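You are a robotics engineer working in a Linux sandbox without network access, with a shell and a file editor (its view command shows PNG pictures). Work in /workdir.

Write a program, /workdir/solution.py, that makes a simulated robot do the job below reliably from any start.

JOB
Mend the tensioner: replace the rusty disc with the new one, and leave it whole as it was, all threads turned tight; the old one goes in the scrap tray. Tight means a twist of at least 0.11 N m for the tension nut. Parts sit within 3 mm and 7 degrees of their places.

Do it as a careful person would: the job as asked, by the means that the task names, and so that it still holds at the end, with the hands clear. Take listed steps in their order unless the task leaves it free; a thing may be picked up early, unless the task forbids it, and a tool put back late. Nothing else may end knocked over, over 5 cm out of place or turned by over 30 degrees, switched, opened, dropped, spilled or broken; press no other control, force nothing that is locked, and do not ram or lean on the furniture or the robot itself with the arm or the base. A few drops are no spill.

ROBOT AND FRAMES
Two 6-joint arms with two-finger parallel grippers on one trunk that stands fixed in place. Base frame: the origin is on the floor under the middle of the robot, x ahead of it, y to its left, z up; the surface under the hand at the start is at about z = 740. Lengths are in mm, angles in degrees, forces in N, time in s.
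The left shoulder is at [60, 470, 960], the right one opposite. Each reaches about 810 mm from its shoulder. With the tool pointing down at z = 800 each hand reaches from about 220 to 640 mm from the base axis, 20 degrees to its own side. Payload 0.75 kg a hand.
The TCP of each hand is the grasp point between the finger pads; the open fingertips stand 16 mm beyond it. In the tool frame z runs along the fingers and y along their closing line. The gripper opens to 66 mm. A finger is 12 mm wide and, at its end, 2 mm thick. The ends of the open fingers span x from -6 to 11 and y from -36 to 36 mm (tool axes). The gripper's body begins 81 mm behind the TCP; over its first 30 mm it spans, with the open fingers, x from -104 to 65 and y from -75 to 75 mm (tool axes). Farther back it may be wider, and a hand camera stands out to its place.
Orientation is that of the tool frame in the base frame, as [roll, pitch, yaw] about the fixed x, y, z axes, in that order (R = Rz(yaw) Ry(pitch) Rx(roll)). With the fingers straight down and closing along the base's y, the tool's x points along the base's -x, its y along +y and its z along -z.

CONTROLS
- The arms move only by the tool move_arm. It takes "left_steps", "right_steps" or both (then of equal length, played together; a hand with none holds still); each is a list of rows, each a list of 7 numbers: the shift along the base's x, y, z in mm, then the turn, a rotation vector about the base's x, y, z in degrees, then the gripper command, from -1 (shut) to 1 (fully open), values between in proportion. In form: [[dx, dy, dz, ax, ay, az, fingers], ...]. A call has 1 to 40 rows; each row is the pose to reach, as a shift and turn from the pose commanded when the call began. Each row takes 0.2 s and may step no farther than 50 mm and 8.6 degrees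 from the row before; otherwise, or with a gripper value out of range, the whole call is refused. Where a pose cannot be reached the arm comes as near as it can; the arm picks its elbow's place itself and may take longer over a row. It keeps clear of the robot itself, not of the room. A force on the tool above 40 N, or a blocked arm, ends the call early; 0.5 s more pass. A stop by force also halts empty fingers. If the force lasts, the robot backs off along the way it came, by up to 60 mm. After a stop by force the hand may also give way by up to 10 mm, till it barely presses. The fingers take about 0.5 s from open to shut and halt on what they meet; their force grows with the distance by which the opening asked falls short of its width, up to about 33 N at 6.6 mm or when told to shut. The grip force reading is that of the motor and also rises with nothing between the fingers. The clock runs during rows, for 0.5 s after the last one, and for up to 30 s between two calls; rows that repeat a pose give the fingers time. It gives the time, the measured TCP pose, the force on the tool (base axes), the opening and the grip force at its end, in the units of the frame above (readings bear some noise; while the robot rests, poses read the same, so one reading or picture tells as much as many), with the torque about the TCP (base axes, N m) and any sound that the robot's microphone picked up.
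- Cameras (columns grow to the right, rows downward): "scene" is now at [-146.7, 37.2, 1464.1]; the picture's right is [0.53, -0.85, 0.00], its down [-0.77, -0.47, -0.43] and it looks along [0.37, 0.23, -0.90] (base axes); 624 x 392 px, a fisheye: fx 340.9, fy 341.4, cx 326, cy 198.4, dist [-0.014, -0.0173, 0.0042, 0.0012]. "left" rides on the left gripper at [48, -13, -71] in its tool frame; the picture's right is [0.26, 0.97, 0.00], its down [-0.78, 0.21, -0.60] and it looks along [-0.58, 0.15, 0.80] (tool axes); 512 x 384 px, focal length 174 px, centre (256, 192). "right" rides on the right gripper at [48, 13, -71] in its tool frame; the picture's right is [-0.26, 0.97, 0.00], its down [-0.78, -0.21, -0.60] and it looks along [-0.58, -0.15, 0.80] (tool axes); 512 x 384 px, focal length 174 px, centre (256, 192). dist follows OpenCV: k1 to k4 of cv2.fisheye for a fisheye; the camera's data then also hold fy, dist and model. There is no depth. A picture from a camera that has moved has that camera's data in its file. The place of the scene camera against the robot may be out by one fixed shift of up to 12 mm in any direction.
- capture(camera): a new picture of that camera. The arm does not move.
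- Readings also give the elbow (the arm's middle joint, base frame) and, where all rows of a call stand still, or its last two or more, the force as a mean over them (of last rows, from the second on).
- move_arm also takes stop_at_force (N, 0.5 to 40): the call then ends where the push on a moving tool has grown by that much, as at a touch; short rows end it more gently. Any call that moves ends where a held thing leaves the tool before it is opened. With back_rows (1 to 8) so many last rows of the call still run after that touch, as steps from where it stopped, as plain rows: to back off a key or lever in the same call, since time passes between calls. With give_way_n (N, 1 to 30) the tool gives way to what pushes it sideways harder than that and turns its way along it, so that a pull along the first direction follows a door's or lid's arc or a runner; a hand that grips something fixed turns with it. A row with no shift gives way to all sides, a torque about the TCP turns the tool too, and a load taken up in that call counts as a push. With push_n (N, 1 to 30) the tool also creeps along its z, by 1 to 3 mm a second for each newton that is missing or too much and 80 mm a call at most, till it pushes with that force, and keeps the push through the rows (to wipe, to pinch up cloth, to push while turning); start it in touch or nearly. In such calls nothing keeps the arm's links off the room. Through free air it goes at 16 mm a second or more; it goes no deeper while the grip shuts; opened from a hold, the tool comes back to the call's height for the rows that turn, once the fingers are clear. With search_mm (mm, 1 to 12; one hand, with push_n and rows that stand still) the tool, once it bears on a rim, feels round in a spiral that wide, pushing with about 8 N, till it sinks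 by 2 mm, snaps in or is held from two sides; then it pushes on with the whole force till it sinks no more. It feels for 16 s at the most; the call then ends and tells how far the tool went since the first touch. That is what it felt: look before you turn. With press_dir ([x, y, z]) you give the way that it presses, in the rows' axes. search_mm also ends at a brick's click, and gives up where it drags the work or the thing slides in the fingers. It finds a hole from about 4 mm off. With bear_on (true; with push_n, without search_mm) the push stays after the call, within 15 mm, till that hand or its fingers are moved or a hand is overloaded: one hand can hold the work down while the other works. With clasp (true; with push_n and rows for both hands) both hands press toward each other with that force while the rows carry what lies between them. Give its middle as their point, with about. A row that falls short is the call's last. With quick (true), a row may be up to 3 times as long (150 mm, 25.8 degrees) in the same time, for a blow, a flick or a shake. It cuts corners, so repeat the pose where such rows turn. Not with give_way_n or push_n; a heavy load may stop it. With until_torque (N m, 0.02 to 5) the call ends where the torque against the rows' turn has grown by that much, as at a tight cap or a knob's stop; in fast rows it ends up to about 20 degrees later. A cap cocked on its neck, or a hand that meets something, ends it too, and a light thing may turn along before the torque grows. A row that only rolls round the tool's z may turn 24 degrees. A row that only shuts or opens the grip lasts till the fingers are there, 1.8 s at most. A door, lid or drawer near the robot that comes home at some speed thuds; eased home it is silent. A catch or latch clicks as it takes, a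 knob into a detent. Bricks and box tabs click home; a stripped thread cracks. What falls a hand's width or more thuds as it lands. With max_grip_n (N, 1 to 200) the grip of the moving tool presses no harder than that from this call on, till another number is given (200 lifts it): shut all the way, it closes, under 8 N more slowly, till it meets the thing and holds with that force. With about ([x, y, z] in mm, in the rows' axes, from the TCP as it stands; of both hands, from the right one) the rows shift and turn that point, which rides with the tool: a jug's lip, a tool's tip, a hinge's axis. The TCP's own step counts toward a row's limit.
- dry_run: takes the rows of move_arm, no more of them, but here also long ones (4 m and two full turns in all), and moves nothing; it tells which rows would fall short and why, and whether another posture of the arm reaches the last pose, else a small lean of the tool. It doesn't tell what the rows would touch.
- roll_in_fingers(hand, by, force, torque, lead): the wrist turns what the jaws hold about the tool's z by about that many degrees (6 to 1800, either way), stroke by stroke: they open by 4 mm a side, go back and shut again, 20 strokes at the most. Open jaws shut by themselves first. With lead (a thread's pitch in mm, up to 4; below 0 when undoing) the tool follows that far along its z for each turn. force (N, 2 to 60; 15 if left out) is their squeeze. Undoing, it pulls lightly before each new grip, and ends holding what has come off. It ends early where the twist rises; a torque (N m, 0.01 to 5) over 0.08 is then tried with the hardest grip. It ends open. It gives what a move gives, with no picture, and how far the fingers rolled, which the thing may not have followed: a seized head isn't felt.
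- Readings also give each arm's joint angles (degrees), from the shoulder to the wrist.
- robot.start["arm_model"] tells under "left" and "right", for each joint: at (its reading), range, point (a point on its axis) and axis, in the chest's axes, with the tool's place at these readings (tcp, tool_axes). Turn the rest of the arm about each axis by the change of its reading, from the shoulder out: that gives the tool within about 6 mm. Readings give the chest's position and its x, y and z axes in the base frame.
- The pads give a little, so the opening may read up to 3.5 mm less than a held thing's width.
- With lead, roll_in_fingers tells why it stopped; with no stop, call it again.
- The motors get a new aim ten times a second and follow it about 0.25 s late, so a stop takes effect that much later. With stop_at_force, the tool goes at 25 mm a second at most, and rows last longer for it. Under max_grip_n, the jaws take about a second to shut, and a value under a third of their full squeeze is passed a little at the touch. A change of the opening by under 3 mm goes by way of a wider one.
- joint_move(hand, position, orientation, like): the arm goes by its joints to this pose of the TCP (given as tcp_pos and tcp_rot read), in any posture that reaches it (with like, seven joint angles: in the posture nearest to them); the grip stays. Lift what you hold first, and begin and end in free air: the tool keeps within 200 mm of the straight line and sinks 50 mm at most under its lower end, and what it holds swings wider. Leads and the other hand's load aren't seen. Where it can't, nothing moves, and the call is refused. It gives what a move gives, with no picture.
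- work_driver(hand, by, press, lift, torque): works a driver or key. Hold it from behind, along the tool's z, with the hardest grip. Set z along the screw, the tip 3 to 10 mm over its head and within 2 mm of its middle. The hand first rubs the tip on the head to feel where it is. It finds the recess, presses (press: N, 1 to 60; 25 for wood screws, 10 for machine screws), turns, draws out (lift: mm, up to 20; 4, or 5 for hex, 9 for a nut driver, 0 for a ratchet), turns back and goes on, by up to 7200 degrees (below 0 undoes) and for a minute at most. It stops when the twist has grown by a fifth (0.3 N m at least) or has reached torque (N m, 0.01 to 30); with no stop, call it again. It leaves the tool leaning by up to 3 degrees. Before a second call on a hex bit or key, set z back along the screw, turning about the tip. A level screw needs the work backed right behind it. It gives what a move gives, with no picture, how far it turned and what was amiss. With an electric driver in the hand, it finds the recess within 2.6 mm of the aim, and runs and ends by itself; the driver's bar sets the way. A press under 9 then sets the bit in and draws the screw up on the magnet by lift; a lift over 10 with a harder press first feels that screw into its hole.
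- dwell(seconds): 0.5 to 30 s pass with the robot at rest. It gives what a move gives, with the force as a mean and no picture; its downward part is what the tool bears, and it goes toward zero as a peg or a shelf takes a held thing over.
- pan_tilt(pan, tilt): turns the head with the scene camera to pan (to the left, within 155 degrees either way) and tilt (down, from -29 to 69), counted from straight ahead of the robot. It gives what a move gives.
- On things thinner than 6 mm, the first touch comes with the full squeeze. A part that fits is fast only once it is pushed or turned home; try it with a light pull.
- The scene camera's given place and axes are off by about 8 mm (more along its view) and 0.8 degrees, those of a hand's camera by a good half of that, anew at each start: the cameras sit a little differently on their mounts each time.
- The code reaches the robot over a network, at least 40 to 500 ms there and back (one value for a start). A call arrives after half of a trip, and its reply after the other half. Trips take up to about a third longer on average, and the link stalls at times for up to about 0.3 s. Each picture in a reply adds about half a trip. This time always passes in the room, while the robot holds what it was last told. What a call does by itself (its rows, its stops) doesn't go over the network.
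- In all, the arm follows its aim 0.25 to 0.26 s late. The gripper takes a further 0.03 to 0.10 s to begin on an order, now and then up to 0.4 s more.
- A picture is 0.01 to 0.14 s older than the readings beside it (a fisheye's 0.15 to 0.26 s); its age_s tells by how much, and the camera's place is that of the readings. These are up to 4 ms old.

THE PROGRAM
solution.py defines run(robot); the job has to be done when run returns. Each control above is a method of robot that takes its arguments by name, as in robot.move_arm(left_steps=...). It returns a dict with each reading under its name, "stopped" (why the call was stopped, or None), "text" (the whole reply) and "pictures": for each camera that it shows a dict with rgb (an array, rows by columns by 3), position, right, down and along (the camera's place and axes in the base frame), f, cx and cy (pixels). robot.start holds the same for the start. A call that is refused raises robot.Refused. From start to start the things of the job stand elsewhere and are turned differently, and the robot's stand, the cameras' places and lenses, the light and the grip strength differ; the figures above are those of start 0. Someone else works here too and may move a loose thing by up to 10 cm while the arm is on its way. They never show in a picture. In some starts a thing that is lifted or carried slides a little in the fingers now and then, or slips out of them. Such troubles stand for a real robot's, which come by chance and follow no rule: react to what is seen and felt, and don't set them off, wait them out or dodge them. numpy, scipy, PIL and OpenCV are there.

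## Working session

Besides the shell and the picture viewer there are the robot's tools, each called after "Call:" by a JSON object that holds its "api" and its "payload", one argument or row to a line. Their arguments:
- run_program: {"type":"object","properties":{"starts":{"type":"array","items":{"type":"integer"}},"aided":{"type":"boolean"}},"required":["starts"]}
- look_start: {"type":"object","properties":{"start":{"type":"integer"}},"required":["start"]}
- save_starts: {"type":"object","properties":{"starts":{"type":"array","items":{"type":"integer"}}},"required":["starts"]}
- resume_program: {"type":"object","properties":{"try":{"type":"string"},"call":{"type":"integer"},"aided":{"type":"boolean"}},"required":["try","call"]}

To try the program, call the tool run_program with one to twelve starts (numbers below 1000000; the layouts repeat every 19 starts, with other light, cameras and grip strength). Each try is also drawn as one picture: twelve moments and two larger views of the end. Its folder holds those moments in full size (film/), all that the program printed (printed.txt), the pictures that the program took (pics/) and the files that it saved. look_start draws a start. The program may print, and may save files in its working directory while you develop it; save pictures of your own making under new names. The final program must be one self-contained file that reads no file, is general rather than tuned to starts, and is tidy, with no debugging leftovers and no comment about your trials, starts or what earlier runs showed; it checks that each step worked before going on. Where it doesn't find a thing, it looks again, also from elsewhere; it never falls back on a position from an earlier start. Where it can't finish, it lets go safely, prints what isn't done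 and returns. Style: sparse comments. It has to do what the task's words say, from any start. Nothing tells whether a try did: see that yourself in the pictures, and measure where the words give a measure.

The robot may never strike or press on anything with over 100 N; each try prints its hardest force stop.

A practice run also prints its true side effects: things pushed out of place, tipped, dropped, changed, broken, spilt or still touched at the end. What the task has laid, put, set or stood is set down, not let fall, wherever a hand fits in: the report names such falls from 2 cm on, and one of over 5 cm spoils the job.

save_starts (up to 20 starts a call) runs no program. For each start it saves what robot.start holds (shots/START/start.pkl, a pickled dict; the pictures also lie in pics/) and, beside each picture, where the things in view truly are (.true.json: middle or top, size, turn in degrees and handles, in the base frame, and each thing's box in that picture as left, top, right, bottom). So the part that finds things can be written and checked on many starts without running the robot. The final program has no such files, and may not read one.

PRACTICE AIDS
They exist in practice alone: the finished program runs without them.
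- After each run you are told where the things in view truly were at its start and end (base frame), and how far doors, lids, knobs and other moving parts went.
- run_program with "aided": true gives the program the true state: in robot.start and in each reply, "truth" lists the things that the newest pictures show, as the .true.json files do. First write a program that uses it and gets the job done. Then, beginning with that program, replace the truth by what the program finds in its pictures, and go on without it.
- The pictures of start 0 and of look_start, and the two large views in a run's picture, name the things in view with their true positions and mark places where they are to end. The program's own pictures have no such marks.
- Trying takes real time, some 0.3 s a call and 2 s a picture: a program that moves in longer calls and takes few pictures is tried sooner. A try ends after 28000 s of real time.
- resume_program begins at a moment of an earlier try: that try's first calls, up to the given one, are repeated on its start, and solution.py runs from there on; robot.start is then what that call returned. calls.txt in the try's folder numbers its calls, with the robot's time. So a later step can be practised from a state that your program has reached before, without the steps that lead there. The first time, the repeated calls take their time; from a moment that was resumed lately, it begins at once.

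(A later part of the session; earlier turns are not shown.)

```bash
cd /workdir && sed -n 980,1540p solution.py
```

```text
    def use(self, arm):
        """Change hands: the one at work withdraws, the other takes its bearings."""
        if arm is self.arm:
            return
        if self.arm:
            self.rise(930)
            self.withdraw(self.arm)
        self.arm = arm
        if arm and arm.looked_from is None:
            if self.worker:
                arm.error[9:] = self.worker.error[9:]
            for x, y in ((-30, 130), (-60, 170), (0, 90)):
                arm.move(np.array([x, y * arm.sign, 950]), down(-90 * arm.sign), np.zeros(3))
                view = arm.look()
                if view:
                    return self.notice(view)
            raise Trouble(f"the {arm.side} hand's camera does not find the board")

    def withdraw(self, arm):
        arm.jump((np.array([330.0, 400.0 * arm.sign, 1030.0]), down(-45 * arm.sign)))

    # Looking

    def survey(self):
        for arm in self.arms:
            self.withdraw(arm)
        for pan, tilt in ((0, 55), (12, 50), (-12, 45), (0, 62), (0, 38)):
            self.robot.pan_tilt(pan=pan, tilt=tilt)
            self.robot.dwell(seconds=0.5)
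            kit = find_kit(View(self.robot.capture(camera="scene")["pictures"]["scene"]))
            if kit:
                break
        else:
            raise Trouble("the tensioner is not to be seen")
        for arm in self.arms:
            arm.kit = kit
        while (nearer := min(self.arms, key=lambda arm: arm.distance((0, 0)))) is not self.worker:
            self.worker = nearer
            self.use(nearer)
        self.face_post()
        for view in self.lookouts():
            self.notice(view)
            if self.tray is not None and self.disc.place is not None:
                return
        raise Trouble("the scrap tray or the new disc is not to be seen")

    def face_post(self):
        """Choose how the hand stands at the post, and so how parts must sit in it."""
        top = self.worker.post(POST_TOP)
        self.upright = self.worker.within_reach(top, down(self.worker.heading(top)), TIP * UP, 43)
        self.lean = angle_between(self.upright[:, 2], -UP)
        self.square = UP @ self.upright

    def post_stance(self, axis):
        """Tool axes at the post for a part that sits in the hand along this axis."""
        off = angle_between(axis, self.square)
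        turn = unit(np.cross(self.upright @ axis, UP)) * max(0.7 * off, off - 1)
        return self.worker.within_reach(self.worker.post(POST_TOP), rot(turn) @ self.upright, TIP * UP, 41)

    def awry(self, part, axis):
        """By how many degrees a part held along this axis is too slanted to be put on."""
        return max(angle_between(self.post_stance(axis) @ axis, UP) - 6, angle_between(axis, self.square) - part.slant)

    def lookouts(self):
        """Pictures of the board and its surroundings from one place after another."""
        for arm in sorted(self.arms, key=lambda arm: arm is not self.arm):
            self.use(arm)
            for x, y, turn in ((-40, 10, -60), (-60, 120, 0), (-40, -80, -90), (-50, 40, -160), (20, 160, -45)):
                self.travel((x, y * arm.sign, 930), down(turn * arm.sign), np.zeros(3))
                yield arm.look()

    def notice(self, view):
        """Note the tray and any loose part that this picture shows."""
        tray = find_tray(view, self.tray)
        self.tray = self.tray if tray is None else tray
        loose = [part for part in self.parts if not part.on_post and part is not self.held]
        for part in loose:
            if part.place is not None and self.in_sight(view, part.place) and not self.see(view, part):
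                part.place = None
        for part in loose:
            if part.place is None:
                self.see(view, part)

    def unhidden(self, view, points):
        rays = np.vstack([points + share * (view.pose[0] - points) for share in np.arange(0.05, 0.7, 0.03)])
        return room(rays, self.things([part for part in self.parts if not part.on_post] + ["tray"])) > 3

    def in_sight(self, view, place):
        points = place + 22 * ring(UP, 8)
        return (not view.hidden(view.project(points)).any() and self.unhidden(view, points)
                and unit(view.pose[0] - place)[2] > 0.7 and norm(view.pose[0] - place) < 300)

    def see(self, view, part):
        """Fit a loose part where it is thought to be or, if that is not known, anywhere."""
        if part.place is None:
            others = self.things([part, "tray"])[1:]
            fits = [fit_loose(view, part, spot, False, self.tray) for spot in odd_spots(view, part.radius)
                    if unit(view.pose[0] - spot)[2] > 0.55 and level_gaps(spot[None], others).min() > 0
                    and self.unhidden(view, spot) and sum(norm(spot - decoy) < 20 for decoy in part.decoys) < 2]
        elif not any(fits := [fit_loose(view, part, part.place, True, self.tray)]):
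            fits = [fit_loose(view, part, spot, True, self.tray) for spot in part.place + 9 * ring(UP, 5)]
        fits = [fit for fit in fits if fit]
        if fits:
            part.place, part.axis, _ = max(fits, key=lambda fit: fit[2])
            flat = np.ptp(floor(part.place + 0.6 * part.radius * ring(UP, 8), self.tray)) == 0
            if abs(part.axis[2]) > (0.96 if flat else 0.99):
                part.axis = UP * np.sign(part.axis[2])
        return bool(fits)

    def on_post(self, view, part, guesses=()):
        """Whether the picture shows the part on the post; the nut is sought along it or near these places."""
        place, axis, share = self.worker.post(part.seat), UP, 1
        if part is self.nut:
            guesses = guesses or [(place + rise * UP, 0.7) for rise in (0, 3, 6)]
            fits = [fit_part(view, part, guess, UP, np.diag([slack, slack, 2]), 2.2 * slack, 4 + 2 * slack)
                    for guess, slack in guesses]
            place, axis, share = max(fits, key=lambda fit: fit[2] + 0.08 * (fit is fits[0]))
        part.on_post = share > 0.44 and hue_of(view, place) == part.hues[0]
        if part.on_post:
            part.place, part.axis = place, axis
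        return part.on_post

    def over_post(self, height, point):
        """Hover over the post and look; the block is sought anew if it has moved."""
        arm = self.arm
        for _ in range(3):
            self.travel(arm.post(height), self.post_stance(self.held_axis) if self.held else self.upright, point)
            view = self.look_in_hand() if self.held else arm.look()
            if view.shows_plate:
                return view
            self.rise(930)
            arm.error[9:] = find_block(arm.look(), arm.error[9:])
            self.face_post()
        raise Trouble("the tensioner is not to be seen")

    def locate(self, part):
        """Find a part that has gone astray."""
        for _ in range(2):
            self.use(self.worker)
            if self.on_post(self.over_post(870, TIP * UP), part):
                return
            for view in self.lookouts():
                self.notice(view)
                if part.place is not None:
                    return
            part.decoys.clear()
        raise Trouble(f"the {part.name} is not to be seen")

    # Holding

    def grip(self, part, force=FULL_GRIP):
        arm = self.arm
        place, axes = arm.pose()
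        self.held, self.held_view = part, None
        self.held_point, self.held_axis = (part.place - place) @ axes * [1, 0, 1], part.axis @ axes
        arm.fingers(0, 3, max_grip_n=force)
        self.check_grip()

    def held_points(self):
        """Samples of the held part's two faces in the tool frame."""
        return np.vstack([self.held_point + end * self.held.height * self.held_axis
                          + share * self.held.radius * ring(self.held_axis, 12)
                          for end in (-0.5, 0.5) for share in (0.4, 1)])

    def check_grip(self):
        if self.held and not -5 < self.arm.gap - 2 * self.held.radius < 2:
            raise Slip

    def look_in_hand(self):
        """See how the held part sits in the fingers, anew if it has slid."""
        view, part = self.arm.look(), self.held
        place, axes = view.tool
        expected = place + axes @ (self.held_point * [1, 0, 1])
        hole = view.project(expected + part.hole[1] * axes @ self.held_axis)
        if self.held_view is None or not unmoved(self.held_view, view, hole, int(2 * part.hole[0] + 5)):
            fits = []
            for shift, turn in ((0, 0), (4, 0), (0, 20), (0, -20), (4, 20), (4, -20), (8, 0), (2, 45), (2, -45)):
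                fits.append(fit_part(view, part, expected + shift * axes[:, 2],
                                     axes @ rot([0, turn, 0]) @ self.held_axis, axes * [2, 0.4, 2], 4))
                if fits[0][2] > 0.55:
                    break
            middle, axis, share = max(fits, key=lambda fit: fit[2] + 0.15 * (fit is fits[0]))
            if share > 0.35:
                self.held_point, self.held_axis = (middle - place) @ axes, unit(axis @ axes * [1, 0.3, 1])
                self.held_view = view
        view.hide(place + self.held_points() @ axes.T)
        return view

    def release(self):
        """Open the fingers and note where the part was left."""
        arm, part = self.arm, self.held
        part.place, part.axis = arm.where(self.held_point), arm.pose()[1] @ self.held_axis
        self.held = None
        arm.fingers(2 * part.radius + 12)

    def pick(self, part):
        """Lift a loose part, with the wanted arm if that can get at it."""
        gap = 2 * part.radius + 14

        def askew(axes):
            axis = part.axis @ axes
            excess = max(0, self.awry(part, axis) + 3)
            return 40 * abs(axis[1]) + 0.12 * angle_between(axis, self.square) + 0.15 * excess + 4 * (excess > 0)

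        options = [(*self.stance(arm, part.place, part.hold, gap, askew, [part]), arm) for arm in self.arms]
        cost, axes, arm = min(options, key=lambda option: option[0] + 7 * (option[2] is not self.wanted))
        if cost > 70:
            raise Trouble(f"the {part.name} lies out of reach")
        self.use(arm)
        arm.fingers(gap)
        planned = part.place, part.axis
        self.travel(part.place + 32 * UP, axes, part.hold)
        if not self.see(arm.look(), part):
            part.decoys.append(part.place)
            part.place = None
            self.rise(880)
            return self.notice(arm.look())
        if norm(part.place - planned[0]) > 8 or angle_between(part.axis, planned[1]) > 10:
            return
        for _ in range(3):
            tips = part.place + (finger_points(2 * part.radius + 6, [0]) - part.hold) @ axes.T
            ground = np.maximum(floor(tips, self.tray), part.place[2] - part.depth(part.axis))
            target = part.place + max(0, 1 + (ground - tips[:, 2]).max()) * UP
            if norm(target - arm.where(part.hold)) < 1.6:
                break
            arm.settle(target, axes, part.hold, 0.8, 1.0)
            if not self.see(arm.look(), part):
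                raise Slip
        part.decoys.clear()
        self.grip(part)
        arm.move(target + 25 * UP, axes, part.hold, 6, False)
        self.check_grip()
        self.look_in_hand()

    def set_down(self, spot, ground, axes):
        arm, part = self.arm, self.held
        target = np.r_[spot[:2], ground + part.depth(axes @ self.held_axis)]
        self.travel(target + 8 * UP, axes, self.held_point)
        for _ in range(3):
            arm.move(target - UP, axes, self.held_point, 2, False)
            self.check_grip()
            if arm.where(self.held_point)[2] < target[2] + 1.5:
                break
        self.release()
        self.rise(target[2] + 30)
        if not self.see(arm.look(), part):
            raise Slip

    def level_stance(self, spot, ground):
        """Cost and tool axes for setting the held part down at a spot, as level as may be."""
        target = np.r_[spot[:2], ground + self.held.height / 2]
        return self.stance(self.arm, target, self.held_point, 2 * self.held.radius + 12,
                           lambda axes: 0.4 * angle_between(axes @ self.held_axis, UP) + 20 * abs(axes[2, 1]))

    def park(self):
        """Set the held part on a free spot of the board that the wanted arm reaches."""
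        spots = np.array([(x, y, BOARD) for x in range(-100, 41, 10) for y in range(-160, 161, 10)])
        stretch = sum(np.maximum(0, arm.distance(spots) - 580) for arm in (self.arm, self.wanted))
        cost = stretch + 0.1 * norm(spots[:, :2])
        for _ in range(5):
            gaps = level_gaps(spots, self.things())
            crowded = 2 * np.maximum(0, 95 - gaps[:, :2]).sum(1) + 0.1 * np.maximum(0, 50 - gaps.min(1)) ** 2
            spot = spots[(cost + crowded).argmin()]
            axes = self.level_stance(spot, BOARD)[1]
            self.travel(spot + 75 * UP - 15 * axes[:, 0], axes, self.held_point)
            view = self.look_in_hand()
            if is_bare(view, spot, 20, lambda colour: blueness(colour) > 0.11):
                break
            cost += 500 * (norm(spots - spot) < 50)
            self.notice(view)
        self.set_down(spot, BOARD, axes)

    # The tray

    def in_tray(self, part):
        rim = part.place + 0.8 * part.radius * ring(UP, 8)
        return (floor(rim, self.tray) == TRAY_FLOOR).all()

    def scrap(self):
        nearer = min(self.arms, key=lambda arm: arm.distance(self.tray))
        if self.arm.distance(self.tray) > max(680, nearer.distance(self.tray) + 30):
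            self.wanted = nearer
            return
        tray = self.tray
        axes = self.level_stance(tray, TRAY_FLOOR)[1]
        self.travel(np.r_[tray[:2], 850], axes, self.held_point)
        view = self.look_in_hand()
        self.tray = find_tray(view, tray)
        if self.tray is None and is_bare(view, np.r_[tray[:2], TRAY_FLOOR], 36, is_red):
            self.tray = tray
        if self.tray is None:
            self.park()
            for view in self.lookouts():
                self.notice(view)
                if self.tray is not None:
                    return
            raise Trouble("the scrap tray is not to be seen")
        if norm(self.tray - tray) < 10:
            self.set_down(self.tray, TRAY_FLOOR, axes)

    # The post

    def pull_off(self, part):
        self.use(self.worker)
        arm = self.arm
        arm.fingers(2 * part.radius + 12)
        view = self.over_post(max(POST_TOP, part.seat + part.height / 2 + 6) + 16, part.hold)
        if not self.on_post(view, part):
            raise Slip
        if part is self.nut:
            self.unscrew()
        elif arm.settle(part.place, self.upright, part.hold, 0.9, 1.0):
            self.grip(part)
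        else:
            return
        for _ in range(8):
            place = arm.where(self.held_point)
            if place[2] > POST_TOP + part.height / 2 + 7:
                part.on_post = False
                self.look_in_hand()
                if arm.where(self.held_point)[2] > POST_TOP + part.height / 2 + 5:
                    return
            arm.move(arm.post(min(place[2] + 22, POST_TOP + part.height / 2 + 12)), arm.pose()[1],
                     self.held_point, 4, False)
            self.check_grip()
        raise Trouble(f"the {part.name} does not come off")

    def put_on(self):
        """Lower the held part over the post, trying a little to each side if it meets the tip."""
        arm, part = self.arm, self.held
        touch = POST_TOP - 0.7 + part.height / 2
        for offset in np.vstack([np.zeros((2, 3)), 1.3 * ring(UP, 4), 2.4 * ring(UP, 6)]):
            self.over_post(touch + 13, self.held_point)
            if self.awry(part, self.held_axis) > 0:
                part.slant += 2
                break
            axes = self.post_stance(self.held_axis)
            arm.settle(arm.post(touch + 5.5) + offset, axes, self.held_point, 1.5, 2.5)
            arm.settle(arm.post(touch + 3) + offset, axes, self.held_point, 0.45, 1.3)
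            for depth in (3.5, 4.5):
                if arm.where(self.held_point)[2] > touch + (1.3 if part is self.nut else -2.5):
                    arm.move(arm.post(touch - depth) + offset, arm.pose()[1], self.held_point, 1.5, False)
                    self.check_grip()
                *beside, above = arm.where(self.held_point) - arm.post(touch)
                glanced_off = norm(beside) > 2.2 + norm(offset) / 3
                if glanced_off:
                    break
            if part is self.nut:
                if not glanced_off and self.start_thread():
                    return
            elif above < -2.5 and self.slide_down():
                return
            arm.move(arm.where(self.held_point) * [1, 1, 0] + (touch + 13) * UP, axes, self.held_point, 3, False)
            self.check_grip()
            self.held_view = None
        self.park()

    def slide_down(self):
        arm, part = self.arm, self.held
        stalls = 0
        while stalls < 3 and (height := arm.where(self.held_point)[2]) > part.seat + 1.5:
            step = 7 if stalls or height > POST_TOP + part.height / 2 - 8 else 16
            arm.move(arm.post(max(height - step, part.seat - 0.5)), arm.pose()[1], self.held_point, 2.5, False)
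            self.check_grip()
            stalls += arm.where(self.held_point)[2] > height - 1
        if arm.where(self.held_point)[2] > POST_TOP + part.height / 2 - 10:
            return False
        self.release()
        self.rise(POST_TOP + 10)
        part.on_post = self.on_post(arm.look(), part)
        if not part.on_post:
            raise Slip
        return True

    # The nut

    def wind_back(self, turn):
        """Open the fingers and set them round the nut, turned by this much."""
        arm, axes = self.arm, self.upright @ rot(-turn * UP)
        arm.roll(turn + arm.spin * arm.q[5], 2 * self.nut.radius + 12)
        arm.settle(arm.post(self.nut.place[2]), axes, self.nut.hold, 0.8, 2.2)

    def nut_height(self, rise=0.0):
        """How high the nut's underside is, after the fingers that hold it have risen by so much."""
        arm, nut = self.arm, self.nut
        view = arm.look()
        guesses = [(arm.post(nut.place[2]), 0.7), (np.r_[arm.where(nut.hold)[:2], nut.place[2] + rise], 2)]
        if not self.on_post(view, nut, guesses):
            raise Slip
        return nut.place[2] - nut.height / 2

    def draw_near(self):
        """Ease the block a little toward the shoulder, by its nut, if the hand cannot stand upright at it."""
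        arm, nut = self.arm, self.nut
        self.face_post()
        place = arm.post(nut.place[2])
        goal = place + unit((arm.shoulder() - place) * [1, 1, 0]) * (2.1 * self.lean + 7)
        goal[:2] *= min(1, self.MOST_SHIFT / norm(goal[:2]))
        if self.lean < 1.5 or norm(goal - place) < 8 or nut.place[2] > nut.seat + 3:
            return
        axes = arm.within_reach(place, self.upright, nut.hold, 65)
        self.wind_back(0)
        arm.settle(place, axes, nut.hold, 1.2, 2)
        arm.fingers(0, 3, max_grip_n=self.FULL_GRIP)
        for target in (place + 4 * UP, goal + 4 * UP, goal):
            arm.move(target, axes, nut.hold, 2.5, False)
        arm.error[9:11] = arm.where(nut.hold)[:2]
        arm.fingers(2 * nut.radius + 12)
        self.rise(POST_TOP + 20)
        if not self.on_post(self.over_post(POST_TOP + 25, TIP * UP), nut):
            raise Slip
        self.face_post()

    def nut_follows(self):
        """Pull lightly: a free nut comes along, on a caught one the fingers slide."""
        arm, nut = self.arm, self.nut
        arm.fingers(0, max_grip_n=self.SLIDING_GRIP)
        start = arm.where(nut.hold)
        for _ in range(3):
            place, height = arm.where(nut.hold), nut.place[2]
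            arm.move(place + 7 * UP, arm.pose()[1], nut.hold, 2, False)
            try:
                if self.nut_height(arm.where(nut.hold)[2] - place[2]) > POST_TOP + 3.5:
                    return True
            except Slip:
                arm.move(arm.post(start[2]), arm.pose()[1], nut.hold, 2, False)
                raise
            if nut.place[2] < height + 2 and not arm.reply["stopped"]:
                break
        return False

    def unscrew(self):
        arm, nut = self.arm, self.nut
        for stroke in range(30):
            self.draw_near()
            swing = 120 - 8 * min(self.lean, 7)
            self.wind_back(-swing)
            self.wound -= arm.roll(2 * swing, 0, 16, max_grip_n=self.LIGHT_GRIP if stroke else self.FIRM_GRIP)
            if nut.place[2] - nut.height / 2 < POST_TOP - (2.5 if -self.wound > self.FREE_RUN else 0.7):
                self.nut_height()
            elif self.nut_follows():
                return self.grip(nut)
        raise Trouble("the nut does not come undone")

    def start_thread(self):
        arm, nut = self.arm, self.nut
        self.wound = -arm.roll(-150 + 10 * min(self.lean, 7), 0, 10, max_grip_n=self.FIRM_GRIP)
        self.check_grip()
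        nut.place = arm.where(self.held_point)
        if self.nut_follows():
            self.grip(nut)
            return False
        self.held, nut.on_post = None, True
        return True

    def tighten(self, nut):
        """Run the nut down in long strokes, then feel for its seat."""
        arm = self.arm
        for _ in range(30):
            self.draw_near()
            swing = 104 - 7 * min(self.lean, 7)
            self.wind_back(swing)
            if self.wound + 2 * swing < self.FREE_RUN and nut.place[2] > nut.seat + 1.2:
                self.wound -= arm.roll(-2 * swing, 0, 12, max_grip_n=self.LIGHT_GRIP)
                self.drag.append(arm.twist())
            elif twist := self.snug(2 * swing):
                arm.fingers(2 * nut.radius + 12)
                self.rise(POST_TOP + 20)
                if self.nut_height() > nut.seat - nut.height / 2 + 2.5:
                    raise Trouble("the nut jams above its seat")
                self.twist = twist
                return
            self.nut_height()
        raise Trouble("the nut does not come tight")

    def snug(self, most):
        """One stroke in steps, short ones once the nut resists; gives the twist if it is surely enough."""
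        arm = self.arm
        arm.fingers(0, 3, max_grip_n=self.FIRM_GRIP)
        command, end, twists = arm.q - arm.lag(arm.q, 0), self.wound + most, []
        while self.wound < end and len(twists) < 30:
            step = 3 if max(twists[-2:], default=1) > 0.07 else 10
            self.wound += step
            command[5] += step * arm.spin
            if not arm.send([command] * 2) or arm.gap < 2 * self.nut.radius - 5:
                break
            twists.append(arm.twist() - np.median(self.drag))
            for count in range(2, len(twists) + 1):
                if np.mean(twists[-count:]) > self.TIGHT + 3 * self.TWIST_NOISE / np.sqrt(count):
                    return np.mean(twists[-count:])
        return None

    # The whole job

    def bring(self, part, done, when_held, when_on_post):
        """Work on a part until it is as it should be, making up for slips."""
        self.wanted = self.worker
        for _ in range(16):
            try:
                if self.held:
                    if self.arm is self.wanted:
                        when_held()
                    else:
                        self.park()
                elif part.place is None and not part.on_post:
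                    self.locate(part)
                elif done(part):
                    return
                elif part.on_post:
                    when_on_post(part)
                else:
                    self.pick(part)
                    if self.held and part is not self.rusty and self.awry(part, self.held_axis) > 3:
                        self.park()
            except Slip:
                self.held, part.place, part.on_post = None, None, False
                self.arm.fingers(2 * part.radius + 12)
                self.rise(865)
                self.arm.fingers(OPEN)
        raise Trouble(f"the {part.name} keeps going astray")

    def steps(self):
        yield "find the tensioner, the tray and the new disc", self.survey
        for part in (self.nut, self.spring, self.cup):
            yield f"take off the {part.name}", partial(
                self.bring, part, lambda part: not part.on_post and not self.in_tray(part), self.park, self.pull_off)
        yield "put the rusty disc in the tray", partial(
            self.bring, self.rusty, lambda part: not part.on_post and self.in_tray(part), self.scrap, self.pull_off)
        for part in (self.disc, self.cup, self.spring, self.nut):
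            yield f"put on the {part.name}", partial(self.bring, part, lambda part: part.on_post, self.put_on, None)
        yield "tighten the nut", partial(self.bring, self.nut, lambda _: self.twist, self.put_on, self.tighten)

    def finish(self):
        """Put down whatever is held and take the hand clear."""
        if self.held and not self.held.on_post:
            with suppress(Trouble, Slip, self.robot.Refused):
                self.park()
        if self.arm:
            with suppress(Trouble, self.robot.Refused):
                self.arm.fingers(max(self.arm.opening, min(OPEN, self.arm.gap + 12)))
                self.use(None)


def run(robot):
    job = Job(robot)
    steps = list(job.steps())
    try:
        while steps:
            steps[0][1]()
            steps.pop(0)
        print(f"The tensioner is mended, its nut tight at {job.twist:.2f} N m, the rusty disc in the tray.")
    except (Trouble, robot.Refused) as trouble:
        print(f"Stopped: {trouble}. Not done: {'; '.join(name for name, _ in steps)}.")
    finally:
        job.finish()
```

Call:
{"api": "run_program", "payload": {
  "starts": [608,609,610,611,612,613,614,615,616,617,618,619]
}}

```text
start 608: the program ran to its end; ended at 633 s after 355 calls; force stops 0; side effects: none; picture: runs/044_start608/film.png
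truly, at the start (base frame, mm): disc middle [288.0, 174.0, 753.0], turned 158.0 degrees; spring cup middle [340.0, -10.0, 814.0], turned -90.0 degrees; tension spring middle [340.0, -10.0, 826.0], turned -90.0 degrees; tension nut middle [340.0, -10.0, 843.0], turned -90.0 degrees; rusty disc middle [340.0, -10.0, 803.0], turned -90.0 degrees; scrap top [340.0, -145.0, 752.0], turned -90.0 degrees; embroidery hoop middle [504.0, 189.0, 744.0], turned -20.0 degrees; tensioner block middle [340.0, -10.0, 795.0], turned -90.0 degrees; service board middle [310.0, -10.0, 744.0], turned -90.0 degrees; lint roller middle [460.0, 410.0, 766.0], turned -85.0 degrees; scrap tray middle [340.0, -145.0, 759.0], turned -90.0 degrees; sponge middle [550.0, 360.0, 756.0]; tensioner leaflet middle [630.0, -85.0, 873.0], turned -90.0 degrees; embroidery hoop middle [673.0, 202.0, 744.0], turned 40.0 degrees
truly, at the end (base frame, mm): disc middle [340.0, -15.0, 803.0], turned -137.0 degrees; tension nut middle [340.0, -16.0, 843.0], turned -141.0 degrees; rusty disc middle [339.0, -145.0, 757.0], turned -80.0 degrees; scrap top [341.0, -145.0, 752.0], turned -90.0 degrees; lint roller middle [460.0, 410.0, 766.0], turned -85.0 degrees; sponge middle [550.0, 360.0, 756.0]; scrap tray middle [341.0, -145.0, 759.0], turned -90.0 degrees; embroidery hoop middle [504.0, 189.0, 744.0], turned -20.0 degrees; linen square middle [593.0, -523.0, 753.0], its own corners [[459.0, -390.0, 753.0], [467.0, -647.0, 759.0], [710.0, -648.0, 753.0], [704.0, -392.0, 759.0]], 100% lying open; wool pressing mat middle [590.0, -520.0, 746.0], turned -90.0 degrees; folded fabric middle [670.0, 440.0, 748.0], turned -87.0 degrees
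The tensioner is mended, its nut tight at 0.19 N m, the rusty disc in the tray.

start 609: the program ran to its end; ended at 721 s after 346 calls; force stops 0; side effects: none; picture: runs/044_start609/film.png
truly, at the start (base frame, mm): spring cup middle [290.0, -110.0, 814.0], turned -90.0 degrees; tension nut middle [290.0, -110.0, 843.0], turned -90.0 degrees; rusty disc middle [290.0, -110.0, 803.0], turned -90.0 degrees; scrap top [290.0, -245.0, 752.0], turned -90.0 degrees; tensioner block middle [290.0, -110.0, 795.0], turned -90.0 degrees; service board middle [260.0, -110.0, 744.0], turned -90.0 degrees; embroidery hoop middle [454.0, 89.0, 744.0], turned -20.0 degrees; scrap tray middle [290.0, -245.0, 759.0], turned -90.0 degrees; tensioner leaflet middle [580.0, -185.0, 873.0], turned -90.0 degrees; lint roller middle [410.0, 310.0, 766.0], turned -85.0 degrees; embroidery hoop middle [623.0, 103.0, 744.0], turned 40.0 degrees; sponge middle [500.0, 260.0, 756.0]; linen square middle [543.0, -623.0, 753.0], its own corners [[409.0, -490.0, 753.0], [417.0, -747.0, 759.0], [660.0, -748.0, 753.0], [654.0, -492.0, 759.0]], 100% lying open; wool pressing mat middle [540.0, -620.0, 746.0], turned -90.0 degrees
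truly, at the end (base frame, mm): disc middle [284.0, -117.0, 803.0], turned 25.0 degrees; spring cup middle [284.0, -117.0, 814.0], turned -99.0 degrees; tension nut middle [284.0, -117.0, 843.0], turned 180.0 degrees; rusty disc middle [289.0, -246.0, 757.0], turned -104.0 degrees; scrap top [289.0, -245.0, 752.0], turned -90.0 degrees; lint roller middle [410.0, 310.0, 766.0], turned -85.0 degrees; scrap tray middle [289.0, -245.0, 759.0], turned -90.0 degrees; sponge middle [500.0, 260.0, 756.0]; tensioner leaflet middle [580.0, -185.0, 873.0], turned -90.0 degrees; tensioner block middle [284.0, -117.0, 795.0], turned -93.0 degrees; folded fabric middle [620.0, 340.0, 748.0], turned -87.0 degrees; service board middle [259.0, -110.0, 744.0], turned -90.0 degrees; linen square middle [543.0, -623.0, 753.0], its own corners [[409.0, -490.0, 753.0], [417.0, -747.0, 759.0], [660.0, -748.0, 753.0], [654.0, -492.0, 759.0]], 100% lying open; wool pressing mat middle [540.0, -620.0, 746.0], turned -90.0 degrees; embroidery hoop middle [454.0, 89.0, 744.0], turned -20.0 degrees
The tensioner is mended, its nut tight at 0.19 N m, the rusty disc in the tray.

start 610: the program ran to its end; ended at 636 s after 350 calls; force stops 0; side effects: none; picture: runs/044_start610/film.png
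truly, at the start (base frame, mm): disc middle [419.0, 26.0, 750.0], turned -169.0 degrees; spring cup middle [340.0, -60.0, 814.0], turned -90.0 degrees; tension nut middle [340.0, -60.0, 843.0], turned -90.0 degrees; rusty disc middle [340.0, -60.0, 803.0], turned -90.0 degrees; scrap top [340.0, -195.0, 752.0], turned -90.0 degrees; tensioner block middle [340.0, -60.0, 795.0], turned -90.0 degrees; scrap tray middle [340.0, -195.0, 759.0], turned -90.0 degrees; service board middle [310.0, -60.0, 744.0], turned -90.0 degrees; tensioner leaflet middle [630.0, -135.0, 873.0], turned -90.0 degrees; embroidery hoop middle [504.0, 139.0, 744.0], turned -20.0 degrees; lint roller middle [460.0, 360.0, 766.0], turned -85.0 degrees; sponge middle [550.0, 310.0, 756.0]; linen square middle [593.0, -573.0, 753.0], its own corners [[459.0, -440.0, 753.0], [467.0, -697.0, 759.0], [710.0, -698.0, 753.0], [704.0, -442.0, 759.0]], 100% lying open; wool pressing mat middle [590.0, -570.0, 746.0], turned -90.0 degrees; embroidery hoop middle [673.0, 152.0, 744.0], turned 40.0 degrees
truly, at the end (base frame, mm): disc middle [339.0, -60.0, 803.0], turned 167.0 degrees; spring cup middle [338.0, -60.0, 814.0], turned -92.0 degrees; tension nut middle [339.0, -60.0, 843.0], turned -147.0 degrees; rusty disc middle [340.0, -195.0, 757.0], turned -101.0 degrees; scrap top [340.0, -195.0, 752.0], turned -90.0 degrees; lint roller middle [460.0, 360.0, 766.0], turned -85.0 degrees; scrap tray middle [340.0, -195.0, 759.0], turned -90.0 degrees; sponge middle [550.0, 310.0, 756.0]; linen square middle [593.0, -573.0, 753.0], its own corners [[459.0, -440.0, 753.0], [467.0, -697.0, 759.0], [710.0, -698.0, 753.0], [704.0, -442.0, 759.0]], 100% lying open; wool pressing mat middle [590.0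, -570.0, 746.0], turned -90.0 degrees; embroidery hoop middle [504.0, 139.0, 744.0], turned -20.0 degrees; tensioner block middle [339.0, -60.0, 795.0], turned -90.0 degrees; tensioner leaflet middle [630.0, -135.0, 873.0], turned -90.0 degrees; service board middle [310.0, -60.0, 744.0], turned -90.0 degrees; folded fabric middle [670.0, 390.0, 748.0], turned -87.0 degrees
The tensioner is mended, its nut tight at 0.17 N m, the rusty disc in the tray.

start 611: the program ran to its end; ended at 716 s after 347 calls; force stops 0; side effects: none; picture: runs/044_start611/film.png
truly, at the start (base frame, mm): disc middle [345.0, 151.0, 753.0], turned 102.0 degrees; spring cup middle [390.0, -10.0, 814.0], turned -90.0 degrees; tension spring middle [390.0, -10.0, 826.0], turned -90.0 degrees; tension nut middle [390.0, -10.0, 843.0], turned -90.0 degrees; rusty disc middle [390.0, -10.0, 803.0], turned -90.0 degrees; scrap top [390.0, -145.0, 752.0], turned -90.0 degrees; tensioner block middle [390.0, -10.0, 795.0], turned -90.0 degrees; embroidery hoop middle [554.0, 189.0, 744.0], turned -20.0 degrees; service board middle [360.0, -10.0, 744.0], turned -90.0 degrees; lint roller middle [510.0, 410.0, 766.0], turned -85.0 degrees; scrap tray middle [390.0, -145.0, 759.0], turned -90.0 degrees; sponge middle [600.0, 360.0, 756.0]; embroidery hoop middle [723.0, 202.0, 744.0], turned 40.0 degrees; tensioner leaflet middle [680.0, -85.0, 873.0], turned -90.0 degrees
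truly, at the end (base frame, mm): disc middle [388.0, -14.0, 803.0], turned 76.0 degrees; spring cup middle [388.0, -14.0, 814.0], turned -62.0 degrees; tension nut middle [387.0, -14.0, 843.0], turned -149.0 degrees; rusty disc middle [391.0, -144.0, 757.0], turned -101.0 degrees; scrap top [388.0, -142.0, 752.0], turned -90.0 degrees; lint roller middle [510.0, 410.0, 766.0], turned -85.0 degrees; scrap tray middle [388.0, -142.0, 759.0], turned -90.0 degrees; sponge middle [600.0, 360.0, 756.0]; embroidery hoop middle [554.0, 189.0, 744.0], turned -20.0 degrees; linen square middle [643.0, -523.0, 753.0], its own corners [[509.0, -390.0, 753.0], [517.0, -647.0, 759.0], [760.0, -648.0, 753.0], [754.0, -392.0, 759.0]], 100% lying open; wool pressing mat middle [640.0, -520.0, 746.0], turned -90.0 degrees
The tensioner is mended, its nut tight at 0.22 N m, the rusty disc in the tray.

start 612: the program ran to its end; ended at 746 s after 340 calls; force stops 0; side effects: none; picture: runs/044_start612/film.png
truly, at the start (base frame, mm): disc middle [424.0, 198.0, 753.0], turned -46.0 degrees; spring cup middle [440.0, 40.0, 814.0], turned -90.0 degrees; tension nut middle [440.0, 40.0, 843.0], turned -90.0 degrees; rusty disc middle [440.0, 40.0, 803.0], turned -90.0 degrees; scrap top [440.0, -95.0, 752.0], turned -90.0 degrees; scrap tray middle [440.0, -95.0, 759.0], turned -90.0 degrees; tensioner block middle [440.0, 40.0, 795.0], turned -90.0 degrees; service board middle [410.0, 40.0, 744.0], turned -90.0 degrees; tensioner leaflet middle [730.0, -35.0, 873.0], turned -90.0 degrees; embroidery hoop middle [604.0, 239.0, 744.0], turned -20.0 degrees
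truly, at the end (base frame, mm): disc middle [437.0, 45.0, 803.0], turned -63.0 degrees; spring cup middle [437.0, 45.0, 814.0], turned -93.0 degrees; tension nut middle [437.0, 45.0, 843.0], turned -153.0 degrees; rusty disc middle [441.0, -94.0, 757.0], turned -82.0 degrees; scrap top [440.0, -94.0, 752.0], turned -90.0 degrees; lint roller middle [560.0, 460.0, 766.0], turned -85.0 degrees; sponge middle [650.0, 410.0, 756.0]; embroidery hoop middle [604.0, 239.0, 744.0], turned -20.0 degrees; scrap tray middle [440.0, -94.0, 759.0], turned -90.0 degrees
The tensioner is mended, its nut tight at 0.20 N m, the rusty disc in the tray.

start 613: the program ran to its end; ended at 595 s after 313 calls; force stops 0; side effects: none; picture: runs/044_start613/film.png
truly, at the start (base frame, mm): disc middle [406.0, 158.0, 753.0], turned -179.0 degrees; spring cup middle [490.0, 90.0, 814.0], turned -90.0 degrees; tension nut middle [490.0, 90.0, 843.0], turned -90.0 degrees; rusty disc middle [490.0, 90.0, 803.0], turned -90.0 degrees; scrap top [490.0, -45.0, 752.0], turned -90.0 degrees; scrap tray middle [490.0, -45.0, 759.0], turned -90.0 degrees; tensioner block middle [490.0, 90.0, 795.0], turned -90.0 degrees; service board middle [460.0, 90.0, 744.0], turned -90.0 degrees; embroidery hoop middle [654.0, 288.0, 744.0], turned -20.0 degrees
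truly, at the end (base frame, mm): disc middle [487.0, 91.0, 803.0], turned 118.0 degrees; spring cup middle [487.0, 91.0, 814.0], turned -94.0 degrees; tension nut middle [487.0, 91.0, 843.0], turned -13.0 degrees; rusty disc middle [494.0, -46.0, 757.0], turned -89.0 degrees; scrap top [491.0, -45.0, 752.0], turned -90.0 degrees; lint roller middle [610.0, 510.0, 766.0], turned -85.0 degrees; tensioner block middle [487.0, 91.0, 795.0], turned -94.0 degrees; service board middle [461.0, 90.0, 744.0], turned -90.0 degrees; embroidery hoop middle [654.0, 288.0, 744.0], turned -20.0 degrees
The tensioner is mended, its nut tight at 0.21 N m, the rusty disc in the tray.

start 614: the program ran to its end; ended at 980 s after 486 calls; force stops 0; side effects: none; picture: runs/044_start614/film.png
truly, at the start (base frame, mm): disc middle [396.0, 165.0, 753.0], turned -171.0 degrees; spring cup middle [490.0, 90.0, 814.0], turned -90.0 degrees; tension nut middle [490.0, 90.0, 843.0], turned -90.0 degrees; rusty disc middle [490.0, 90.0, 803.0], turned -90.0 degrees; scrap top [490.0, -45.0, 752.0], turned -90.0 degrees; scrap tray middle [490.0, -45.0, 759.0], turned -90.0 degrees; tensioner block middle [490.0, 90.0, 795.0], turned -90.0 degrees; service board middle [460.0, 90.0, 744.0], turned -90.0 degrees; embroidery hoop middle [654.0, 289.0, 744.0], turned -20.0 degrees
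truly, at the end (base frame, mm): disc middle [447.0, 117.0, 803.0], turned -61.0 degrees; spring cup middle [447.0, 117.0, 814.0], turned -33.0 degrees; tension spring middle [448.0, 117.0, 826.0], turned -120.0 degrees; tension nut middle [447.0, 117.0, 844.0], turned -17.0 degrees; rusty disc middle [487.0, -45.0, 757.0], turned -92.0 degrees; scrap top [489.0, -44.0, 752.0], turned -90.0 degrees; lint roller middle [610.0, 510.0, 766.0], turned -85.0 degrees; tensioner block middle [447.0, 117.0, 795.0], turned -85.0 degrees; service board middle [459.0, 91.0, 744.0], turned -90.0 degrees; embroidery hoop middle [654.0, 289.0, 744.0], turned -20.0 degrees
The tensioner is mended, its nut tight at 0.21 N m, the rusty disc in the tray.

start 615: the program ran to its end; ended at 647 s after 353 calls; force stops 0; side effects: none; picture: runs/044_start615/film.png
truly, at the start (base frame, mm): disc middle [470.0, 47.0, 750.0], turned -163.0 degrees; spring cup middle [390.0, -10.0, 814.0], turned -90.0 degrees; tension spring middle [390.0, -10.0, 826.0], turned -90.0 degrees; tension nut middle [390.0, -10.0, 843.0], turned -90.0 degrees; rusty disc middle [390.0, -10.0, 803.0], turned -90.0 degrees; scrap top [390.0, -145.0, 752.0], turned -90.0 degrees; tensioner block middle [390.0, -10.0, 795.0], turned -90.0 degrees; service board middle [360.0, -10.0, 744.0], turned -90.0 degrees; scrap tray middle [390.0, -145.0, 759.0], turned -90.0 degrees; embroidery hoop middle [554.0, 189.0, 744.0], turned -20.0 degrees; lint roller middle [510.0, 410.0, 766.0], turned -85.0 degrees; tensioner leaflet middle [680.0, -85.0, 873.0], turned -90.0 degrees
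truly, at the end (base frame, mm): disc middle [380.0, -20.0, 803.0], turned 131.0 degrees; spring cup middle [380.0, -20.0, 814.0], turned -71.0 degrees; tension spring middle [380.0, -21.0, 826.0], turned -91.0 degrees; tension nut middle [380.0, -21.0, 843.0], turned -151.0 degrees; rusty disc middle [384.0, -142.0, 757.0], turned -69.0 degrees; scrap top [385.0, -143.0, 752.0], turned -90.0 degrees; lint roller middle [510.0, 410.0, 766.0], turned -85.0 degrees; scrap tray middle [385.0, -143.0, 759.0], turned -90.0 degrees; sponge middle [600.0, 360.0, 756.0]; embroidery hoop middle [554.0, 189.0, 744.0], turned -20.0 degrees; linen square middle [643.0, -523.0, 753.0], its own corners [[509.0, -390.0, 753.0], [517.0, -647.0, 759.0], [760.0, -648.0, 753.0], [754.0, -392.0, 759.0]], 100% lying open; wool pressing mat middle [640.0, -520.0, 746.0], turned -90.0 degrees
The tensioner is mended, its nut tight at 0.22 N m, the rusty disc in the tray.

start 616: the program ran to its end; ended at 717 s after 357 calls; force stops 0; side effects: none; picture: runs/044_start616/film.png
truly, at the start (base frame, mm): disc middle [407.0, 135.0, 751.0], turned 40.0 degrees; spring cup middle [340.0, -60.0, 814.0], turned -90.0 degrees; tension spring middle [340.0, -60.0, 826.0], turned -90.0 degrees; tension nut middle [340.0, -60.0, 843.0], turned -90.0 degrees; rusty disc middle [340.0, -60.0, 803.0], turned -90.0 degrees; scrap top [340.0, -195.0, 752.0], turned -90.0 degrees; scrap tray middle [340.0, -195.0, 759.0], turned -90.0 degrees; tensioner block middle [340.0, -60.0, 795.0], turned -90.0 degrees; service board middle [310.0, -60.0, 744.0], turned -90.0 degrees; embroidery hoop middle [504.0, 139.0, 744.0], turned -20.0 degrees; lint roller middle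 [460.0, 360.0, 766.0], turned -85.0 degrees; tensioner leaflet middle [630.0, -135.0, 873.0], turned -90.0 degrees; sponge middle [550.0, 310.0, 756.0]; embroidery hoop middle [673.0, 152.0, 744.0], turned 40.0 degrees
truly, at the end (base frame, mm): disc middle [340.0, -62.0, 803.0], turned 56.0 degrees; spring cup middle [340.0, -62.0, 814.0], turned -92.0 degrees; tension nut middle [340.0, -62.0, 843.0], turned 165.0 degrees; rusty disc middle [345.0, -197.0, 757.0], turned -71.0 degrees; scrap top [346.0, -196.0, 752.0], turned -90.0 degrees; lint roller middle [460.0, 360.0, 766.0], turned -85.0 degrees; scrap tray middle [346.0, -196.0, 759.0], turned -90.0 degrees; sponge middle [550.0, 310.0, 756.0]; linen square middle [593.0, -573.0, 753.0], its own corners [[459.0, -440.0, 753.0], [467.0, -697.0, 759.0], [710.0, -698.0, 753.0], [704.0, -442.0, 759.0]], 100% lying open; wool pressing mat middle [590.0, -570.0, 746.0], turned -90.0 degrees; embroidery hoop middle [504.0, 139.0, 744.0], turned -20.0 degrees; tensioner block middle [340.0, -62.0, 795.0], turned -90.0 degrees; folded fabric middle [670.0, 390.0, 748.0], turned -87.0 degrees; service board middle [310.0, -60.0, 744.0], turned -90.0 degrees; tensioner leaflet middle [630.0, -135.0, 873.0], turned -90.0 degrees
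The tensioner is mended, its nut tight at 0.20 N m, the rusty disc in the tray.

start 617: the program ran to its end; ended at 626 s after 335 calls; force stops 0; side effects: none; picture: runs/044_start617/film.png
truly, at the start (base frame, mm): disc middle [345.0, 97.0, 753.0], turned 2.0 degrees; spring cup middle [440.0, -10.0, 814.0], turned -90.0 degrees; tension spring middle [440.0, -10.0, 826.0], turned -90.0 degrees; tension nut middle [440.0, -10.0, 843.0], turned -90.0 degrees; rusty disc middle [440.0, -10.0, 803.0], turned -90.0 degrees; scrap top [440.0, -145.0, 752.0], turned -90.0 degrees; tensioner block middle [440.0, -10.0, 795.0], turned -90.0 degrees; service board middle [410.0, -10.0, 744.0], turned -90.0 degrees; scrap tray middle [440.0, -145.0, 759.0], turned -90.0 degrees; embroidery hoop middle [604.0, 189.0, 744.0], turned -20.0 degrees; lint roller middle [560.0, 410.0, 766.0], turned -85.0 degrees
truly, at the end (base frame, mm): disc middle [422.0, -29.0, 803.0], turned -12.0 degrees; spring cup middle [422.0, -29.0, 814.0], turned -91.0 degrees; tension spring middle [422.0, -29.0, 826.0], turned -98.0 degrees; tension nut middle [422.0, -29.0, 843.0], turned 168.0 degrees; rusty disc middle [438.0, -145.0, 757.0], turned -89.0 degrees; scrap top [440.0, -145.0, 752.0], turned -90.0 degrees; lint roller middle [560.0, 410.0, 766.0], turned -85.0 degrees; scrap tray middle [440.0, -145.0, 759.0], turned -90.0 degrees; sponge middle [650.0, 360.0, 756.0]; embroidery hoop middle [604.0, 189.0, 744.0], turned -20.0 degrees
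The tensioner is mended, its nut tight at 0.20 N m, the rusty disc in the tray.

start 618: the program ran to its end; ended at 558 s after 306 calls; force stops 0; side effects: none; picture: runs/044_start618/film.png
truly, at the start (base frame, mm): disc middle [260.0, 109.0, 753.0], turned 82.0 degrees; spring cup middle [340.0, -10.0, 814.0], turned -90.0 degrees; tension spring middle [340.0, -10.0, 826.0], turned -90.0 degrees; tension nut middle [340.0, -10.0, 843.0], turned -90.0 degrees; rusty disc middle [340.0, -10.0, 803.0], turned -90.0 degrees; scrap top [340.0, -145.0, 752.0], turned -90.0 degrees; scrap tray middle [340.0, -145.0, 759.0], turned -90.0 degrees; tensioner block middle [340.0, -10.0, 795.0], turned -90.0 degrees; service board middle [310.0, -10.0, 744.0], turned -90.0 degrees; tensioner leaflet middle [630.0, -85.0, 873.0], turned -90.0 degrees; embroidery hoop middle [504.0, 189.0, 744.0], turned -20.0 degrees; lint roller middle [460.0, 410.0, 766.0], turned -85.0 degrees
truly, at the end (base frame, mm): disc middle [339.0, -18.0, 803.0], turned 56.0 degrees; spring cup middle [339.0, -17.0, 814.0], turned -91.0 degrees; tension nut middle [339.0, -17.0, 843.0], turned -134.0 degrees; rusty disc middle [338.0, -146.0, 757.0], turned -99.0 degrees; scrap top [340.0, -146.0, 752.0], turned -90.0 degrees; lint roller middle [460.0, 410.0, 766.0], turned -85.0 degrees; sponge middle [550.0, 360.0, 756.0]; scrap tray middle [340.0, -146.0, 759.0], turned -90.0 degrees; embroidery hoop middle [504.0, 189.0, 744.0], turned -20.0 degrees; linen square middle [593.0, -523.0, 753.0], its own corners [[459.0, -390.0, 753.0], [467.0, -647.0, 759.0], [710.0, -648.0, 753.0], [704.0, -392.0, 759.0]], 100% lying open; wool pressing mat middle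 [590.0, -520.0, 746.0], turned -90.0 degrees; folded fabric middle [670.0, 440.0, 748.0], turned -87.0 degrees
The tensioner is mended, its nut tight at 0.20 N m, the rusty disc in the tray.

start 619: the program ran to its end; ended at 656 s after 349 calls; force stops 0; side effects: none; picture: runs/044_start619/film.png
truly, at the start (base frame, mm): disc middle [410.0, 77.0, 753.0], turned 30.0 degrees; spring cup middle [490.0, 90.0, 814.0], turned -90.0 degrees; tension spring middle [490.0, 90.0, 826.0], turned -90.0 degrees; tension nut middle [490.0, 90.0, 843.0], turned -90.0 degrees; rusty disc middle [490.0, 90.0, 803.0], turned -90.0 degrees; scrap top [494.0, 274.0, 752.0], turned -173.0 degrees; tensioner block middle [490.0, 90.0, 795.0], turned -90.0 degrees; service board middle [460.0, 90.0, 744.0], turned -90.0 degrees; scrap tray middle [494.0, 274.0, 759.0], turned -173.0 degrees; embroidery hoop middle [654.0, 289.0, 744.0], turned -20.0 degrees; lint roller middle [610.0, 510.0, 766.0], turned -85.0 degrees
truly, at the end (base frame, mm): disc middle [487.0, 92.0, 803.0], turned 23.0 degrees; spring cup middle [487.0, 93.0, 814.0], turned -94.0 degrees; tension nut middle [486.0, 92.0, 843.0], turned -160.0 degrees; rusty disc middle [495.0, 274.0, 757.0], turned -72.0 degrees; scrap top [495.0, 274.0, 752.0], turned -173.0 degrees; scrap tray middle [495.0, 274.0, 759.0], turned -173.0 degrees; lint roller middle [610.0, 510.0, 766.0], turned -85.0 degrees; tensioner block middle [486.0, 92.0, 795.0], turned -94.0 degrees; service board middle [461.0, 90.0, 744.0], turned -90.0 degrees; embroidery hoop middle [654.0, 289.0, 744.0], turned -20.0 degrees
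The tensioner is mended, its nut tight at 0.23 N m, the rusty disc in the tray.
```

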